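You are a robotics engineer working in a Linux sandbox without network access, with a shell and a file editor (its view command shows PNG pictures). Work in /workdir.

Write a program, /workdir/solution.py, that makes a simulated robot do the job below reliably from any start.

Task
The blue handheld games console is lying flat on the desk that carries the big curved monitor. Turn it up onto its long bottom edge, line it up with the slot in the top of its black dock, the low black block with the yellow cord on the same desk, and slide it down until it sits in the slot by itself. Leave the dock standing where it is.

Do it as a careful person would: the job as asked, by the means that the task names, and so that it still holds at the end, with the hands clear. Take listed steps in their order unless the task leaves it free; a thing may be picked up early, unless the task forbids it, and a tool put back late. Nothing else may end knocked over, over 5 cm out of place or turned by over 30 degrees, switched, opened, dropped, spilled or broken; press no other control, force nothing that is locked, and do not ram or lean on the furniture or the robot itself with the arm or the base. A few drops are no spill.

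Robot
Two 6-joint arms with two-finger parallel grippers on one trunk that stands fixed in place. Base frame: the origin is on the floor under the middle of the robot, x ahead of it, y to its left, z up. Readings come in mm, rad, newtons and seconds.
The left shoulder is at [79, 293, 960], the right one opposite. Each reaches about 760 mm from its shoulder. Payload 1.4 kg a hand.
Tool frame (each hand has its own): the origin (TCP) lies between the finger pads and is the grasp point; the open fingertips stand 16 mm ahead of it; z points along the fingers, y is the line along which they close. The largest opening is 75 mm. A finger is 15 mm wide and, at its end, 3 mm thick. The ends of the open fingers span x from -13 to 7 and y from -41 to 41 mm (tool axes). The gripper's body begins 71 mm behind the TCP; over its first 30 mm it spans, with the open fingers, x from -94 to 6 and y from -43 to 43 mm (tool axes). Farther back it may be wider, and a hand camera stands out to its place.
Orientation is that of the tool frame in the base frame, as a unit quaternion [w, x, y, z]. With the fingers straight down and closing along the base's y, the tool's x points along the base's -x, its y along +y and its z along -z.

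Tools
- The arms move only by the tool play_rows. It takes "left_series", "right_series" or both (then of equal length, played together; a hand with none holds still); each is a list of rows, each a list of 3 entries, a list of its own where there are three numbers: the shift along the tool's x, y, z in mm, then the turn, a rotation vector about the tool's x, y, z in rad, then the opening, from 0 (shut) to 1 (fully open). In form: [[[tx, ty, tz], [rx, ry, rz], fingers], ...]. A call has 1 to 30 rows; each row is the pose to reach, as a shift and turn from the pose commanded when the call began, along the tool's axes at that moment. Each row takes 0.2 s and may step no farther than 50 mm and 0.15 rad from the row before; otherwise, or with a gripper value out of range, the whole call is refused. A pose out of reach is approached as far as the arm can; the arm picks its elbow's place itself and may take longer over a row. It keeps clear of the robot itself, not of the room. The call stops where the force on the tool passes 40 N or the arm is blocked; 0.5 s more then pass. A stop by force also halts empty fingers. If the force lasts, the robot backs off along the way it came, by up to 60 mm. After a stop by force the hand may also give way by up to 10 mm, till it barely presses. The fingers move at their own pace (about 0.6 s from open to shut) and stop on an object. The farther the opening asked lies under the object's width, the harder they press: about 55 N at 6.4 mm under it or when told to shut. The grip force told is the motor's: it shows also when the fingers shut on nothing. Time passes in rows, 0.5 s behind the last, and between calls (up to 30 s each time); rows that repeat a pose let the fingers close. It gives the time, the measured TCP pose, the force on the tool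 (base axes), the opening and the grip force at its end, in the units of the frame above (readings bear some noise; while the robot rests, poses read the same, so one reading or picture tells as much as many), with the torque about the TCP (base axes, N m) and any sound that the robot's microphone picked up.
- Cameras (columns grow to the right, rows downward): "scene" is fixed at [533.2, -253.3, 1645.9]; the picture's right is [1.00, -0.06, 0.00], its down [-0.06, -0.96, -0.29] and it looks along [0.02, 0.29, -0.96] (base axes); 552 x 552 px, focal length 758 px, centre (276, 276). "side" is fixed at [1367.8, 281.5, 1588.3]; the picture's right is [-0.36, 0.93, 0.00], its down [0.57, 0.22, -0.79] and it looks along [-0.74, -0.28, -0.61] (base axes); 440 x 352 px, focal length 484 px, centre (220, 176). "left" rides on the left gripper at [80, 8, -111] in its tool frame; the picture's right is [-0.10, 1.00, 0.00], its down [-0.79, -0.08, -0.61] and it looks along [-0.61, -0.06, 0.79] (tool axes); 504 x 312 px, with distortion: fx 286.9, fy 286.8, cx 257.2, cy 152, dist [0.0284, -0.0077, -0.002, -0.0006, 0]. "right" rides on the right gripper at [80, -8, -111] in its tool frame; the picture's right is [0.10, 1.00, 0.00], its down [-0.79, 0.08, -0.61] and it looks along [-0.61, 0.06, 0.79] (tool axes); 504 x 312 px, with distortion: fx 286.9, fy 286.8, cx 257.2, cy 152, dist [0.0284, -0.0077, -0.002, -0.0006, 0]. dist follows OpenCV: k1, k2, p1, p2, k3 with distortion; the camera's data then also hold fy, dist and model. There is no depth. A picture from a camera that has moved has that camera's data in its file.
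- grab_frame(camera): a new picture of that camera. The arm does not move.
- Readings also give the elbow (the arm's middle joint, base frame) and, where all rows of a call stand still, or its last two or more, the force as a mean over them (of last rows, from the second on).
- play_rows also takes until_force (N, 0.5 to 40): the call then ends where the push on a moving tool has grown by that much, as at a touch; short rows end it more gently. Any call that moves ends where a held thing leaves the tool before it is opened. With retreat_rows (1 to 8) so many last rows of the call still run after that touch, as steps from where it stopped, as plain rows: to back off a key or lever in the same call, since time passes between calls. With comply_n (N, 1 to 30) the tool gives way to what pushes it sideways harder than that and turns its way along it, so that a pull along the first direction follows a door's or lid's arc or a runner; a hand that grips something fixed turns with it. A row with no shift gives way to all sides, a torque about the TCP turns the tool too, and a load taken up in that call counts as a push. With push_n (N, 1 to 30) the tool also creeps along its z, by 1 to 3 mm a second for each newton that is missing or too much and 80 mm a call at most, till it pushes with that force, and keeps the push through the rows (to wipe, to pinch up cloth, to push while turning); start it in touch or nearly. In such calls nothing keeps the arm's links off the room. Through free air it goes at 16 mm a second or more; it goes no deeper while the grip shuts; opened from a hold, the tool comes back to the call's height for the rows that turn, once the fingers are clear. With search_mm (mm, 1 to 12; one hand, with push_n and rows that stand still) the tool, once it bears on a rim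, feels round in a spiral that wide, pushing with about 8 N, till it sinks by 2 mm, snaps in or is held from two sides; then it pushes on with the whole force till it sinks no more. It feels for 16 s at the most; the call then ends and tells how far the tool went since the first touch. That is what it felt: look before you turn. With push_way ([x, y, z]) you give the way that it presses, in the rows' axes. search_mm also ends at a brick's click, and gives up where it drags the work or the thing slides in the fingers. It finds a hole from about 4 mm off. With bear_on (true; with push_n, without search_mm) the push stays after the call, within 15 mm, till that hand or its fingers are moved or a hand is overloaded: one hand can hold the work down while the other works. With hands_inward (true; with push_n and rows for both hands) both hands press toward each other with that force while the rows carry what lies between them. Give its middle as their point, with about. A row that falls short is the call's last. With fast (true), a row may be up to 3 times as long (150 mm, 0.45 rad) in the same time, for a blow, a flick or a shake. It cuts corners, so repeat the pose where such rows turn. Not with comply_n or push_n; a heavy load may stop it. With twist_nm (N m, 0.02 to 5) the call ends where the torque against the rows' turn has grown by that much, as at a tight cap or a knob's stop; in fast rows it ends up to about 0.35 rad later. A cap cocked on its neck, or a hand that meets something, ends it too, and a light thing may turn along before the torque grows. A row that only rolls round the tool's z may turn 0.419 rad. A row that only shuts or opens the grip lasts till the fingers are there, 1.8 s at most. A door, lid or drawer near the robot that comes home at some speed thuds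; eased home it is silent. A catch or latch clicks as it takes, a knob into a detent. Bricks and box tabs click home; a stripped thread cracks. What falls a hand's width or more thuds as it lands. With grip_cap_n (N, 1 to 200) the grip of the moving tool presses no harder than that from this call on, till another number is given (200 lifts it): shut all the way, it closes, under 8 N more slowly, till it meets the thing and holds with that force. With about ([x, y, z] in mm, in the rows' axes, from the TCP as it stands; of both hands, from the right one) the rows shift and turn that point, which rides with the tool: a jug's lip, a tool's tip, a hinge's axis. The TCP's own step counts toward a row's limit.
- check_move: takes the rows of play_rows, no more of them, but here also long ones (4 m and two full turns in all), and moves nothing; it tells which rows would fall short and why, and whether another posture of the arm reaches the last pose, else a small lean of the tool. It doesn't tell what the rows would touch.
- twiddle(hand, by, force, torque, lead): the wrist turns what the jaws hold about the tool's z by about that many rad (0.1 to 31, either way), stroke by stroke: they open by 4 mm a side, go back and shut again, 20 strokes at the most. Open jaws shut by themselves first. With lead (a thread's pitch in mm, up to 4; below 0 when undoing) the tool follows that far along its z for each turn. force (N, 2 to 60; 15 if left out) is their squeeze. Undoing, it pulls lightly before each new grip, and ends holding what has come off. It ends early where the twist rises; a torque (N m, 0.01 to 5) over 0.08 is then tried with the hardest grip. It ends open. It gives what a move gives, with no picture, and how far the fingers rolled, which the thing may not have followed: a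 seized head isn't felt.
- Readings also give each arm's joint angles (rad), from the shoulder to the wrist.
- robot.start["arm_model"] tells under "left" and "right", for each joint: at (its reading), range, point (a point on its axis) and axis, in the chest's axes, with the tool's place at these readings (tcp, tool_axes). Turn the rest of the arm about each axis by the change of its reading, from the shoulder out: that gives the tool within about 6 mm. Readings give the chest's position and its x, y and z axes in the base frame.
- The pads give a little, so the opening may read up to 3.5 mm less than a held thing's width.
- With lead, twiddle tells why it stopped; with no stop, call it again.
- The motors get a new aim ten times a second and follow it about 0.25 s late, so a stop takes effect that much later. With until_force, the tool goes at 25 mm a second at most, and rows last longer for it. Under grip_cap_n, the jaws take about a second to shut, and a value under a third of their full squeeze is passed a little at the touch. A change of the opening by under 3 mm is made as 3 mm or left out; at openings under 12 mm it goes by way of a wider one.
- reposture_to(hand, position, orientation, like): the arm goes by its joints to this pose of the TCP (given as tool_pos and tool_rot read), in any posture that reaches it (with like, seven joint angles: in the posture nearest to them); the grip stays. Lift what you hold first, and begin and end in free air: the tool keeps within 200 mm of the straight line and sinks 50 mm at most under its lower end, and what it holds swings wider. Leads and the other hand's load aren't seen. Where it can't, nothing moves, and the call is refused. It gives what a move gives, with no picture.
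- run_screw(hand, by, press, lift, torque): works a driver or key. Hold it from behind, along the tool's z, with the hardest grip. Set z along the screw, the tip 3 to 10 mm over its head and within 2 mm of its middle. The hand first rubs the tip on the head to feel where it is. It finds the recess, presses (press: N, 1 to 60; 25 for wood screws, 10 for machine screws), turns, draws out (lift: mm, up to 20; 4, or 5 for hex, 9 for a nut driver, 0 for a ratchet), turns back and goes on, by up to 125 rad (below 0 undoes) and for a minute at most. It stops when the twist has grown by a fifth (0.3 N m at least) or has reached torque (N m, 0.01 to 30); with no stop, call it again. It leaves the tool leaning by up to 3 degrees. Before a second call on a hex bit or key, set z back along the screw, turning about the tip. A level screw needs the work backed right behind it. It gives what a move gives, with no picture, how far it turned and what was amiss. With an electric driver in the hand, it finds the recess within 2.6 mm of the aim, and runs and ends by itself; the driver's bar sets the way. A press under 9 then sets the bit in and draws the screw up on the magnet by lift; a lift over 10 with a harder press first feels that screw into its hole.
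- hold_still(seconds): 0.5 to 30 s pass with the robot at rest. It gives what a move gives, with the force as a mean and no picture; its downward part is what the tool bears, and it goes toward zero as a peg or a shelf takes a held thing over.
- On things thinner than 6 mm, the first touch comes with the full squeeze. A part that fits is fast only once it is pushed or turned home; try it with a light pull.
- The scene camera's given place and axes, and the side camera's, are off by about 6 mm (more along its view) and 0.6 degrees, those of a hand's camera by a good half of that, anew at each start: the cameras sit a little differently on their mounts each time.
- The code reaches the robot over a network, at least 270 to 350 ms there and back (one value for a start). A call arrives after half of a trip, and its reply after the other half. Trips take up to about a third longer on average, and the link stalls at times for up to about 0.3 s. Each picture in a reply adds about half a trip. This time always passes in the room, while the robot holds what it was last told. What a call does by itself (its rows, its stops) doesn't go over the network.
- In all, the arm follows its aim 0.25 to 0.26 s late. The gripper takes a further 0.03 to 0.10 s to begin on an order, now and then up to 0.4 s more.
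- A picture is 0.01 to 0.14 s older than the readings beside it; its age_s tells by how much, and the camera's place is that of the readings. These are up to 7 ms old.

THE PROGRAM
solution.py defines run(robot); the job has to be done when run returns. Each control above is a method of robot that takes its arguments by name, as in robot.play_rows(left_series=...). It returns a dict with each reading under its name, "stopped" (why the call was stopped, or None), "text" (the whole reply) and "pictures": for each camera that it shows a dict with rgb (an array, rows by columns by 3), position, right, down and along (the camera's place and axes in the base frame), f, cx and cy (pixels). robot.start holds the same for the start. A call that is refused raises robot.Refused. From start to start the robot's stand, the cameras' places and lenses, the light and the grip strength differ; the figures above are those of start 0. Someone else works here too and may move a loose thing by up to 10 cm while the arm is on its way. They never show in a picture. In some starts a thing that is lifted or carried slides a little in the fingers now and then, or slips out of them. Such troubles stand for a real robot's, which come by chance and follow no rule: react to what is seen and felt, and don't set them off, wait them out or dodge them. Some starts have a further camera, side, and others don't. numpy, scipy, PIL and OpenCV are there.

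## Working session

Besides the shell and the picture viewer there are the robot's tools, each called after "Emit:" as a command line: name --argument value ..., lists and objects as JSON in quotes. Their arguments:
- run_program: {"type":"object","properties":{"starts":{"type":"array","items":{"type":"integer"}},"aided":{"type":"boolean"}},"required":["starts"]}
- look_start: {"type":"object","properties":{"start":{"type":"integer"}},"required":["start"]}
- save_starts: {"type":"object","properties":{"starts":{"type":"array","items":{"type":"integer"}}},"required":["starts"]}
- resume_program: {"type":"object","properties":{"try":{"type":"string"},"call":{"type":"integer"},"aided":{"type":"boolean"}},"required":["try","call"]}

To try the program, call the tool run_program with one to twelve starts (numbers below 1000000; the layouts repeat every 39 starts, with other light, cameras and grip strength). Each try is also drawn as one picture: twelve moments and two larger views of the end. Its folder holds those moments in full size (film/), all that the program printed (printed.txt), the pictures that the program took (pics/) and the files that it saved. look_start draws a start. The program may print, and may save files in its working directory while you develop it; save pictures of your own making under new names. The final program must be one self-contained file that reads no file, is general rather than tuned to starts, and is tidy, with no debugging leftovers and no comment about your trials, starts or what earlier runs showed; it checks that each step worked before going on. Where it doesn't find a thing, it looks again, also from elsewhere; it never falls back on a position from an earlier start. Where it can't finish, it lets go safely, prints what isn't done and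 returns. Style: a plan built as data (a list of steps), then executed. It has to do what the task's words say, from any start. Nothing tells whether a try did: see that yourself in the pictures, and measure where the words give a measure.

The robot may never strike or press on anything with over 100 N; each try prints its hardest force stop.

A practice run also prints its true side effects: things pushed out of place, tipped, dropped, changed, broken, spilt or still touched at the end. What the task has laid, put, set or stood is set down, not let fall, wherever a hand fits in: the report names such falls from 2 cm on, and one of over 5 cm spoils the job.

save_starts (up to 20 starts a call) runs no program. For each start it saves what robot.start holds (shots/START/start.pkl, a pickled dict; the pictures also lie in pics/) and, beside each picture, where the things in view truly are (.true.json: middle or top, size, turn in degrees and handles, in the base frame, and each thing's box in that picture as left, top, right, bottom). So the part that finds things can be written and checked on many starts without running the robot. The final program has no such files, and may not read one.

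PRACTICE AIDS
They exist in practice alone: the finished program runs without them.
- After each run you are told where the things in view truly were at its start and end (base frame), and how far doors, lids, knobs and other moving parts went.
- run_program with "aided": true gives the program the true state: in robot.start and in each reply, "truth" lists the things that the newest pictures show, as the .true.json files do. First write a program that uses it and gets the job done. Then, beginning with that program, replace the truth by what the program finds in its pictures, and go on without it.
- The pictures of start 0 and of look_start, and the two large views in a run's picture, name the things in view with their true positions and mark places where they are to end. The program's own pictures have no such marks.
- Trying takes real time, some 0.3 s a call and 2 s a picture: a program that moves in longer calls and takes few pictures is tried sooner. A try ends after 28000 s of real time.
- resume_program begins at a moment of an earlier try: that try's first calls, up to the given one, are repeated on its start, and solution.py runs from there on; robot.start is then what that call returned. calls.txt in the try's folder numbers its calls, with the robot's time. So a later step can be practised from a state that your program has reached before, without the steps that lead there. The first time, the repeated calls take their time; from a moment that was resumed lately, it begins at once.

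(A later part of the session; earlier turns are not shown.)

```bash
cd /workdir && cat src/p3.py src/p4.py src/dbg.py && cat dev/summ.py
```

```text
# ---------------------------------------------------------------- robot

class Setback(Exception):
    """A step did not work. The plan goes on from the step named `resume`, or ends if there is none."""

    def __init__(self, reason, resume=None):
        super().__init__(reason)
        self.resume = resume


def camera_pose(picture):
    return frame(np.array([picture['right'], picture['down'], picture['along']]).T, picture['position'])


def tool_reading(reply, hand):
    w, x, y, z = reply[hand + '_tool_rot']
    return frame(Rotation.from_quat([x, y, z, w]).as_matrix(), reply[hand + '_tool_pos'])


def follow(pose, before, after):
    """Move a pose as another one moved: the same shift in the base frame, the same turn in its own."""
    return frame(pose[:3, :3] @ before[:3, :3].T @ after[:3, :3], pose[:3, 3] + after[:3, 3] - before[:3, 3])


class Rig:
    """Moves the hands and takes pictures, and keeps the belief up to date with both."""

    JOINTS = [0, 1, 3, 4, 5, 6]

    def __init__(self, robot):
        self.robot, self.belief = robot, Belief()
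        self.reading, self.opening, self.holding, self.views = {}, {}, False, {}
        pictures = robot.start['pictures']
        self.belief.place('scene', camera_pose(pictures['scene']), [5, 5, 9, 0.6, 0.6, 0.6])
        for hand in ('left', 'right'):
            self.reading[hand], self.opening[hand] = tool_reading(robot.start, hand), 1.0
            self.belief.gap[hand] = robot.start[hand + '_finger_gap']
            self.belief.place(hand, self.reading[hand], [7, 7, 7, 2.5, 2.5, 2.5])
            self.belief.place(hand + ' lens', inv(self.reading[hand]) @ camera_pose(pictures[hand]),
                              [3, 3, 4, 0.3, 0.3, 0.3])

    def take(self, reply):
        belief = self.belief
        for hand, before in self.reading.items():
            if hand + '_tool_pos' not in reply:
                continue
            self.reading[hand] = tool_reading(reply, hand)
            belief.gap[hand] = reply[hand + '_finger_gap']
            names = [hand] + ['console'] * (self.holding and hand == 'right')
            moved = follow(belief.pose[hand], before, self.reading[hand]) @ inv(belief.pose[hand])
            belief.pose = {name: moved @ pose if name in names else pose for name, pose in belief.pose.items()}
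            mm, degrees = apart(before, self.reading[hand])
            if mm > 0.3 or degrees > 0.1:
                belief.loosen(names, belief.pose[hand], np.repeat(
                    [min(0.8 + 0.03 * mm + 0.1 * degrees, 7), min(0.35 + 0.006 * mm + 0.05 * degrees, 2.5)], 3))
        return reply

    def play(self, hand, six, step, opening=None, **options):
        """Shift and turn the hand's aim by `six`, at `step` mm a row. Gives why it was stopped, if it was."""
        if opening is not None:
            self.opening[hand] = opening
        count = int(np.clip(np.ceil(max(norm(six[:3]), 3.5 * norm(six[3:])) / step), 2, 30))
        rows = [[(six[:3] * k / count).tolist(), (np.radians(six[3:]) * k / count).tolist(), self.opening[hand]]
                for k in range(1, count + 1)]
        return self.take(self.robot.play_rows(**{hand + '_series': rows}, **options))['stopped']

    def move(self, hand, goal, step=28, tries=1, within=1.5, **options):
        """Bring the hand's true pose to `goal`, adding what the soft joints leave over up to `tries` times."""
        aim = follow(self.reading[hand], self.belief.pose[hand], goal)
        for _ in range(tries):
            stopped = self.play(hand, difference(self.reading[hand], aim), step, **options)
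            mm, degrees = apart(self.reading[hand], aim)
            if stopped or max(mm, 3 * degrees) < within:
                return stopped
        return None

    def grip(self, hand, opening):
        self.play(hand, np.zeros(6), 1, opening)
        return self.belief.gap[hand]

    def view(self, camera):
        self.views[camera] = View(camera, self.take(self.robot.grab_frame(camera=camera))['pictures'][camera])
        return self.views[camera]

    def look(self, camera, *names):
        """Take a picture and learn from it. Gives those of the named bodies that it shows where expected."""
        self.belief.loosen([camera], self.belief.pose[camera], [0.2, 0.2, 0.2, 0.04, 0.04, 0.04])
        view = self.view(camera)
        self.belief, match = self.belief.see(view, names)
        return list(match)

    def reaches(self, hand, goal, angles):
        """Whether the arm reaches a pose, in a posture like these joint angles."""
        model = self.robot.start['arm_model'][hand]
        goal = shift(*-np.array(self.robot.start['chest position'])) @ goal
        low, high = (np.array(model['range'])[self.JOINTS] + [0.04, -0.04]).T
        low[2] = max(low[2], 0.35)
        angles = np.array(angles, float)
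        for _ in range(60):
            M, hinges = np.eye(4), []
            for joint, angle in zip(self.JOINTS, angles):
                axis, point = np.array(model['axis'][joint]), np.array(model['point'][joint])
                hinges.append((M[:3, :3] @ axis, apply(M, point)))
                R = Rotation.from_rotvec(axis * (angle - model['at'][joint])).as_matrix()
                M = M @ frame(R, point - R @ point)
            M = M @ frame(np.array(model['tool_axes']).T, model['tcp'])
            miss = np.r_[goal[:3, 3] - M[:3, 3], 200 * Rotation.from_matrix(goal[:3, :3] @ M[:3, :3].T).as_rotvec()]
            if norm(miss) < 1:
                return True
            J = np.array([np.r_[np.cross(axis, M[:3, 3] - point), 200 * axis] for axis, point in hinges]).T
            angles = np.clip(angles + np.clip(np.linalg.solve(J.T @ J + 25 * np.eye(6), J.T @ miss), -0.3, 0.3), low, high)
        return False


# ---------------------------------------------------------------- the job

PARKED = {'left': shift(330, 330, 920) @ pointing(0, 80, 0), 'right': shift(400, -300, 860) @ pointing(30, 60, 0)}
# The hand on the console's near end: fingers on its faces, slanting toward its bottom edge (+y).
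GRIP = shift(-110, -12, 0) @ pointing(45, 0, 90)
LOW_POSTURE = [0.1, 1.3, 1.9, -1.4, 0.9, 1.4]
SEATED, HOVER, CARRY = SLOT_FLOOR, FRONT_HEIGHT + 14, 25.0
BESIDE = -85.0


def rolled(flat, angle):
    """The pose of a flat console once it is tipped up about its bottom edge."""
    hinge = shift(0, WIDTH / 2, -THICKNESS / 2)
    return flat @ hinge @ turn('x', -angle) @ inv(hinge)


def upright(place, height, across=0.0, along=0.0):
    """The console standing along the x axis of a place on the desk, its bottom edge at this height."""
    return place @ shift(along, across, height + WIDTH / 2) @ turn('x', -90)


def footing(pose):
    """The level frame on the desk under a pose."""
    return shift(*pose[:2, 3], DESK) @ turn('z', heading(pose))


class Job:
    def __init__(self, robot):
        self.rig = Rig(robot)
        self.finger_pictures = [robot.start['pictures']['right']]
        self.flat = self.tip = None

    def pose(self, name):
        return self.rig.belief.pose[name]

    def slot(self):
        """The dock's frame, with x pointing away from the robot."""
        dock = self.pose('dock')
        return dock if dock[:2, 0] @ dock[:2, 3] > 0 else dock @ turn('z', 180)

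    def aim_camera(self, hand, target, yaw, pitch, distance):
        """Hold a hand so that its camera sees the target clear of the fingers."""
        R = pointing(yaw, pitch + 25, 0)
        eye = target - distance * turn('ZY', [yaw, pitch])[:3, 0]
        self.rig.move(hand, shift(*(eye - apply(R, self.pose(hand + ' lens')[:3, 3]))) @ R)

    def find(self, name):
        rig = self.rig
        found = rig.belief.find(rig.view('scene'), name)
        if not found:
            raise Setback(f'the {name} is not to be seen')
        rig.belief = found

    # ---- steps

    def park(self):
        self.rig.move('left', PARKED['left'], opening=0.0)
        self.rig.move('right', PARKED['right'], opening=1.0)

    def find_things(self):
        self.find('console')
        self.find('dock')

    def find_bottom_edge(self):
        rig = self.rig
        self.aim_camera('left', self.pose('console')[:3, 3], heading(self.pose('console')) - 45, 32, 330)
        if not rig.look('left', 'console'):
            raise Setback('the console is not where it was', 'park')
        if not rig.belief.shows_contacts(rig.views['left'], 1):
            raise Setback('no contacts')

    def watch_dock(self):
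        """Post the left hand where its camera overlooks the dock, and measure the dock from there."""
        rig = self.rig
        self.aim_camera('left', apply(self.slot(), [-10, 0, 58]), heading(self.slot()) - 70, 38, 370)
        rig.look('left', 'console')
        guesses = [self.pose('dock') @ turn('z', yaw) for yaw in (0, 180)]
        found = rig.belief.choose(rig.views['left'], 'dock', guesses, on_desk(15, 3))
        if not found:
            raise Setback('the dock is not where it was', 'park')
        rig.belief = found

    def check_flat(self, *cameras):
        for camera in cameras:
            if not self.rig.look(camera, 'console'):
                raise Setback(f'the {camera} camera does not show the console where it was', 'back off')

    def open_grip(self, back=0.0):
        """The open hand round the flat console's end."""
        G = rolled(self.pose('console'), self.tip) @ shift(-back, 0, 0) @ GRIP
        G[2, 3] = self.pose('console')[2, 3] + 4
        return G

    def approach(self):
        rig, flat = self.rig, self.pose('console')
        self.tip = next((angle for angle in range(8, 34, 2)
                         if rig.reaches('right', rolled(flat, angle - 2) @ GRIP, LOW_POSTURE)), None)
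        if self.tip is None:
            raise Setback("the console's end is out of reach")
        rig.move('right', flat @ shift(-45, -70, 70) @ inv(flat) @ rolled(flat, 35) @ GRIP, opening=1.0)
        self.check_flat('scene', 'right')
        self.finger_pictures.append(rig.views['right'].picture)
        rig.move('right', flat @ shift(-22, -60, 0) @ inv(flat) @ self.open_grip(), 20, 2, 4)
        self.check_flat('scene', 'right')
        self.finger_pictures.append(rig.views['right'].picture)
        # In the mean of several pictures only the fingers stay sharp; they show how the camera sits on the hand.
        mean = dict(self.finger_pictures[0], rgb=np.mean([picture['rgb'] for picture in self.finger_pictures], 0))
        rig.belief, _ = rig.belief.see(View('right', mean), ['right'])

    def take_hold(self):
        rig = self.rig
        for back in (0, 6, 11):
            for extra in (8, 0, 0, 0):
                rig.move('right', self.open_grip(back + extra), 12, 3)
                rig.belief.loosen(['console'], self.pose('console'), on_desk(0.7, 0.3))
                self.check_flat('right')
                if not extra and norm(difference(self.pose('right'), self.open_grip(back))[:3]) < 2.5:
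                    break
            self.flat = self.pose('console')
            rig.move('right', rolled(self.flat, self.tip) @ shift(-back, 0, 0) @ GRIP, 2, opening=0.45)
            gap = rig.grip('right', 0.0)
            if abs(gap - THICKNESS) < 4:
                break
            rig.grip('right', 1.0)
        else:
            raise Setback('the fingers did not close on the console alone', 'back off')
        # The pads have turned the console parallel to themselves.
        hand = self.pose('right')
        six = difference(rolled(self.flat, self.tip) @ GRIP, hand)
        held = hand @ inv(motion(six * [1, 0, 1, 0, 1, 0])) @ inv(GRIP)
        rig.belief.place('console', held, [2, 2, 0.7, 1, 1, 1.5], on='right')
        rig.holding = True
        self.observe()

    def observe(self):
        """Measure the held console with all cameras; it may have slid between the pads."""
        rig = self.rig
        if rig.belief.gap['right'] < THICKNESS - 6:
            rig.holding = False
            raise Setback('the console slipped out of the fingers', 'back off')
        rig.belief.loosen(['console'], self.pose('console') @ shift(-100, 0, 0), [4, 6, 0.2, 0.2, 0.2, 3])
        rig.belief.loosen(['dock'], self.pose('dock'), [1.5, 1.5, 0, 0, 0, 0.7])
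        seen = rig.look('left', 'console', 'dock') + rig.look('right', 'console', 'dock') + rig.look('scene', 'console')
        return seen

    def carry(self, goal, step=12, tries=2, within=3.0):
        """Move the held console toward a pose, then see where it has got to."""
        self.rig.move('right', goal @ inv(self.pose('console')) @ self.pose('right'), step, tries, within)
        self.observe()

    def misfit(self, goal):
        """How far the console's two ends are from a goal: along it, up and down, and across it."""
        corners = np.array([[x, y, 0] for x in (-85, 85) for y in (-20, WIDTH / 2)])
        return np.abs(apply(inv(goal) @ self.pose('console'), corners) - corners).max(0)

    def steer(self, goal, allowed, rounds=5, step=12):
        for _ in range(rounds):
            self.carry(goal(), step, 3, 1.5)
            if (self.misfit(goal()) < allowed).all():
                return True
        return False

    def turn_up(self):
        self.carry(shift(0, 0, 20) @ rolled(self.flat, 40))
        self.steer(lambda: shift(0, 0, CARRY) @ rolled(self.flat, 90), [12, 10, 12], 3)

    def over_slot(self, height, across=0.0, clear=16.0):
        """The console along the slot, drawn back as far as keeps the fingers clear of the dock's end."""
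        tips = [(flank, 0, z) for z, flank, _ in FINGER[:3]]
        lead = apply(inv(self.pose('console')) @ self.pose('right'), tips)[:, 0].max()
        return upright(self.slot(), height, across, min(-DOCK_LENGTH / 2 - clear - lead, -2))

    def bring_to_dock(self):
        self.steer(lambda: self.over_slot(CARRY + 5, BESIDE), [10, 10, 10], 3)
        self.steer(lambda: self.over_slot(HOVER + 6, BESIDE * 0.7), [8, 7, 8], 3)

    def line_up(self):
        self.steer(lambda: self.over_slot(HOVER + 4, -10, 22), [8, 8, 8], 2)
        if not self.steer(lambda: self.over_slot(HOVER - 2, 0, 22), [5, 5, 2.2], 6, 8):
            raise Setback('the console would not line up with the slot')

    def slide_down(self):
        for height in (FRONT_HEIGHT - 4, 24):
            self.steer(lambda: self.over_slot(height, 0, 22), [6, 6, 2.5], 3, 5)
        self.steer(lambda: self.over_slot(SEATED + 5, 0, 14), [2.5, 4, 2.5], 4, 5)
        for _ in range(4):
            self.carry(self.over_slot(SEATED - 5, 0, 16) @ turn('z', 1), 3, 1)
            if self.misfit(upright(self.slot(), SEATED))[1] < 2.5:
                break

    def let_go(self):
        rig, slot = self.rig, self.slot()
        rig.holding = False
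        rig.move('right', slot @ shift(-6, 0, -6) @ inv(slot) @ self.pose('right'), 4, opening=0.36)
        rig.move('right', slot @ shift(-45, 0, 0) @ inv(slot) @ self.pose('right'), 8)
        rig.belief.loosen(['console'], self.pose('console'), [2, 3, 3, 4, 1, 1])
        rig.look('right', 'console', 'dock')
        rig.move('right', slot @ shift(-50, -50, 40) @ inv(slot) @ self.pose('right'), 20, opening=1.0)

    def check_seat(self):
        rig = self.rig
        seen = rig.look('left', 'console', 'dock') + rig.look('scene', 'console')
        print(seen, self.misfit(upright(self.slot(), SEATED)))


PLAN = [
    ('park', Job.park),
    ('find the console and the dock', Job.find_things),
    ('find the bottom edge', Job.find_bottom_edge),
    ('watch the dock', Job.watch_dock),
    ('approach', Job.approach),
    ('take hold', Job.take_hold),
    ('turn it up', Job.turn_up),
    ('bring it to the dock', Job.bring_to_dock),
    ('line it up', Job.line_up),
    ('slide it down', Job.slide_down),
    ('let go', Job.let_go),
    ('check the seat', Job.check_seat),
]


def run(robot):
    job = Job(robot)
    for name, step in PLAN:
        print('==', name)
        try:
            step(job)
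        except Setback as setback:
            print('Not done:', name, setback)
            return


# ======== development logging (not part of the final file)
import pickle, time
np.set_printoptions(precision=1, suppress=True, linewidth=220)
_L = open('log.txt', 'w'); _S = {'n': 0, 'truth': {}, 'step': '', 'depth': 0}
_print = print
def print(*a):
    t = ' '.join(str(x) for x in a); _L.write(t + '\n'); _L.flush()
    if t.startswith('=='): _S['step'] = t[3:]
    elif not t.startswith(' '): _print(t)
def _tr():
    c, d = _S['truth'].get('handheld console'), _S['truth'].get('console dock')
    if not c or not d: return ''
    D = shift(*d['centre'][:2], 720) @ turn('z', d['yaw'])
    return f"TRUE {apply(inv(D), c['centre'])} yaw {c['yaw'] - d['yaw']:.0f} tilt {c['tilt']} foot {c['foot_top_z'][0] - 720:.0f} dock {d['centre'][:2]} {d['yaw']}"
def _est(b):
    if 'console' not in b.pose or 'dock' not in b.pose: return ''
    M = inv(b.pose['dock']) @ b.pose['console']
    g = difference(GRIP, inv(b.pose['console']) @ b.pose['right']); gp = (inv(b.pose['console']) @ b.pose['right'])[:3, 3] - GRIP[:3, 3]
    return f"EST {M[:3, 3]} ypr {Rotation.from_matrix(M[:3, :3]).as_euler('ZYX', degrees=True)} grip {gp} {g[3:]}"
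_take, _play, _look, _view, _see = Rig.take, Rig.play, Rig.look, Rig.view, Belief.see
def take(self, reply):
    if isinstance(reply.get('truth'), list): _S['truth'].update({t['name']: t for t in reply['truth']})
    _S['reply'] = reply
    return _take(self, reply)
def play(self, hand, six, step, opening=None, **o):
    aim = self.reading[hand] @ motion(six); r0 = self.reading[hand]; r = _play(self, hand, six, step, opening, **o); R = _S['reply']
    _S.setdefault('moves', []).append(dict(hand=hand, six=six, before=r0, after=self.reading[hand], holding=self.holding, step=_S['step'], **{k: v for k, v in R.items() if k not in ('pictures', 'truth')}))
    pickle.dump((self.robot.start['arm_model'], _S['moves']), open('moves.pkl', 'wb'))
    e = Rotation.from_matrix(self.reading[hand][:3, :3] @ aim[:3, :3].T).as_rotvec()
    print(f"   {hand} to {aim[:3, 3]} by {norm(six[:3]):.0f} err {self.reading[hand][:3, 3] - aim[:3, 3]} {np.degrees(e)} F {R.get(hand + '_contact_force')} gap {R.get(hand + '_finger_gap')} {R.get(hand + '_finger_force')} t {R.get('clock')} {r or ''} {R.get('sound') or ''}")
    return r
def see(self, view, names):
    _S['depth'] += 1; new, match = _see(self, view, names); _S['depth'] -= 1
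    if not _S['depth']:
        pickle.dump(dict(pose=self.pose, cov=self.cov, gap=self.gap, after=new.pose, cam=view.camera, pic={**view.picture, 'rgb': view.picture['rgb'].astype(np.uint8)}, names=names, truth=dict(_S['truth']), step=_S['step']), open(f"see_{_S['n']:03d}.pkl", 'wb'))
        print(f"  #{_S['n']} {view.camera:5s}", ' '.join(f"{k[:4]}:" + (f"{match[k][0]:.2f}/{match[k][1]:.0f}" if k in match else 'MISS') for k in names), _est(new), _tr()); _S['n'] += 1
    return new, match
Rig.take, Rig.play, Belief.see = take, play, see
import sys,glob,re,numpy as np
# one line per run: dock displacement by phase, largest grip offset, misses
for run in sorted(glob.glob(f'/workdir/runs/{sys.argv[1]}_start*'),key=lambda r:int(r.split('start')[1])):
    L=open(run+'/log.txt').read().splitlines();step='';d0=None;dk={};g=[];miss=0;err=[];last='';stops=0;t=0;notes=[]
    for l in L:
        if l.startswith('=='): step=l[3:]
        elif not l.startswith(' '): notes.append(l[:70])
        m=re.search(r'dock \[(.*?), (.*?)\] (\S+)$',l)
        if m:
            d=np.array([float(x) for x in m.groups()]);d0=d if d0 is None else d0;dk[step[:5]]=(round(float(np.linalg.norm((d-d0)[:2]))),round(float((d-d0)[2])))
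        if step[:4] in('turn','brin','line','slid') and l.startswith('  #'):
            miss+=l.count('cons:MISS')
            if ' scene ' in l or 'scene' in l[:14]:
                f=lambda k:np.array(re.search(k+r' \[(.*?)\]',l).group(1).split(),float)
                g.append(np.r_[f('grip')[:2],float(re.search(r'grip \[.*?\] \[(.*?)\]',l).group(1).split()[1])])
                if 'TRUE' in l and step[:4] in('line','slid'): err.append(f('EST')-f('TRUE'))
        if 'TRUE' in l: last=l[l.index('TRUE')+5:l.rindex(' dock')]
        if 'force' in l and 'stopped' in l: stops+=1
        m=re.search(r' t (\d+)',l); t=m.group(1) if m else t
    g=np.array(g) if g else np.zeros((1,3));e=np.abs(err).max(0).round(1) if err else ''
    print(run.split('start')[1].rjust(4),'t',t,'dock',{k:v for k,v in dk.items() if v!=(0,0)},'grip',g[0].round(),g[-1].round(),'miss',miss,'err',e,'|',re.sub(' +',' ',last),*[n for n in notes if not n.startswith('[')])
```

```bash
cd /workdir && ls runs | tail -30 && python dev/summ.py 012
```

```text
007_start4
007_start5
007_start6
007_start7
007_start8
007_start9
008_start1
008_start2
009_start0
009_start3
009_start4
009_start5
009_start6
009_start7
009_start8
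009_start9
010_start7
011_start7
012_start12
012_start13
012_start14
012_start15
012_start16
012_start17
012_start18
012_start19
012_start20
012_start21
012_start22
012_start23
  12 t 97 dock {'let g': (4, 0), 'check': (4, 0)} grip [ 1.  3. -1.] [3. 2. 1.] miss 0 err [0.6 1.3 1.1] | [-3.6 -0.4 58. ] yaw 0 tilt 0 foot 12
  13 t 138 dock {'let g': (4, 0), 'check': (4, 0)} grip [-0.  2.  0.] [ 2. -2. -9.] miss 0 err [1.6 2.  3.5] | [-7.2 -3. 58. ] yaw -1 tilt 0 foot 12
  14 t 118 dock {} grip [ 0.  2. -0.] [6. 4. 1.] miss 2 err [5.9 3.  4.3] | [ 2.2 -2.3 58. ] yaw -2 tilt 0 foot 12
  15 t 123 dock {} grip [-2.  2.  2.] [3. 6. 1.] miss 0 err [3.  2.1 2.8] | [ 0.8 -2.7 58. ] yaw -1 tilt 0 foot 12
  16 t 105 dock {'let g': (3, 0), 'check': (3, 0)} grip [4. 2. 2.] [5. 3. 1.] miss 0 err [1.7 1.3 1.7] | [-4.1 -1.2 58. ] yaw -1 tilt 0 foot 12
  17 t 102 dock {'let g': (4, 0), 'check': (4, 0)} grip [-0.  7. -2.] [-2.  6. -2.] miss 0 err [0.8 1.1 1.3] | [ 2.7 0.8 58. ] yaw -1 tilt 0 foot 12
  18 t 113 dock {'let g': (2, 0), 'check': (2, 0)} grip [2. 2. 0.] [ 2.  4. -4.] miss 0 err [0.8 1.8 1.8] | [-3.2 -1.7 58. ] yaw -1 tilt 0 foot 12
  19 t 126 dock {'let g': (4, 0), 'check': (4, 0)} grip [-1.  3.  2.] [ 1.  5. -4.] miss 0 err [1.1 0.8 1.1] | [-1.4 -0.4 58. ] yaw 0 tilt 0 foot 12
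  20 t 128 dock {} grip [-1.  3.  0.] [ 1.  4. -4.] miss 1 err [2.  1.2 2. ] | [-1.4 -2.6 58. ] yaw -1 tilt 0 foot 12
  21 t 114 dock {'let g': (1, 0), 'check': (1, 0)} grip [ 0.  3. -1.] [ 5.  5. -0.] miss 0 err [2.  1.2 1.6] | [-3.6 -0.4 58. ] yaw 0 tilt 0 foot 12
  22 t 118 dock {} grip [ 6. -4. -0.] [ 5. -6.  1.] miss 0 err [1.6 1.9 2.1] | [-1.8 -1.3 58. ] yaw -1 tilt 0 foot 12
  23 t 106 dock {'let g': (4, 0), 'check': (4, 0)} grip [-1.  6. -0.] [-1.  4. -1.] miss 0 err [0.6 0.8 1.5] | [ 0.4 -1.4 58. ] yaw 0 tilt 0 foot 12
```

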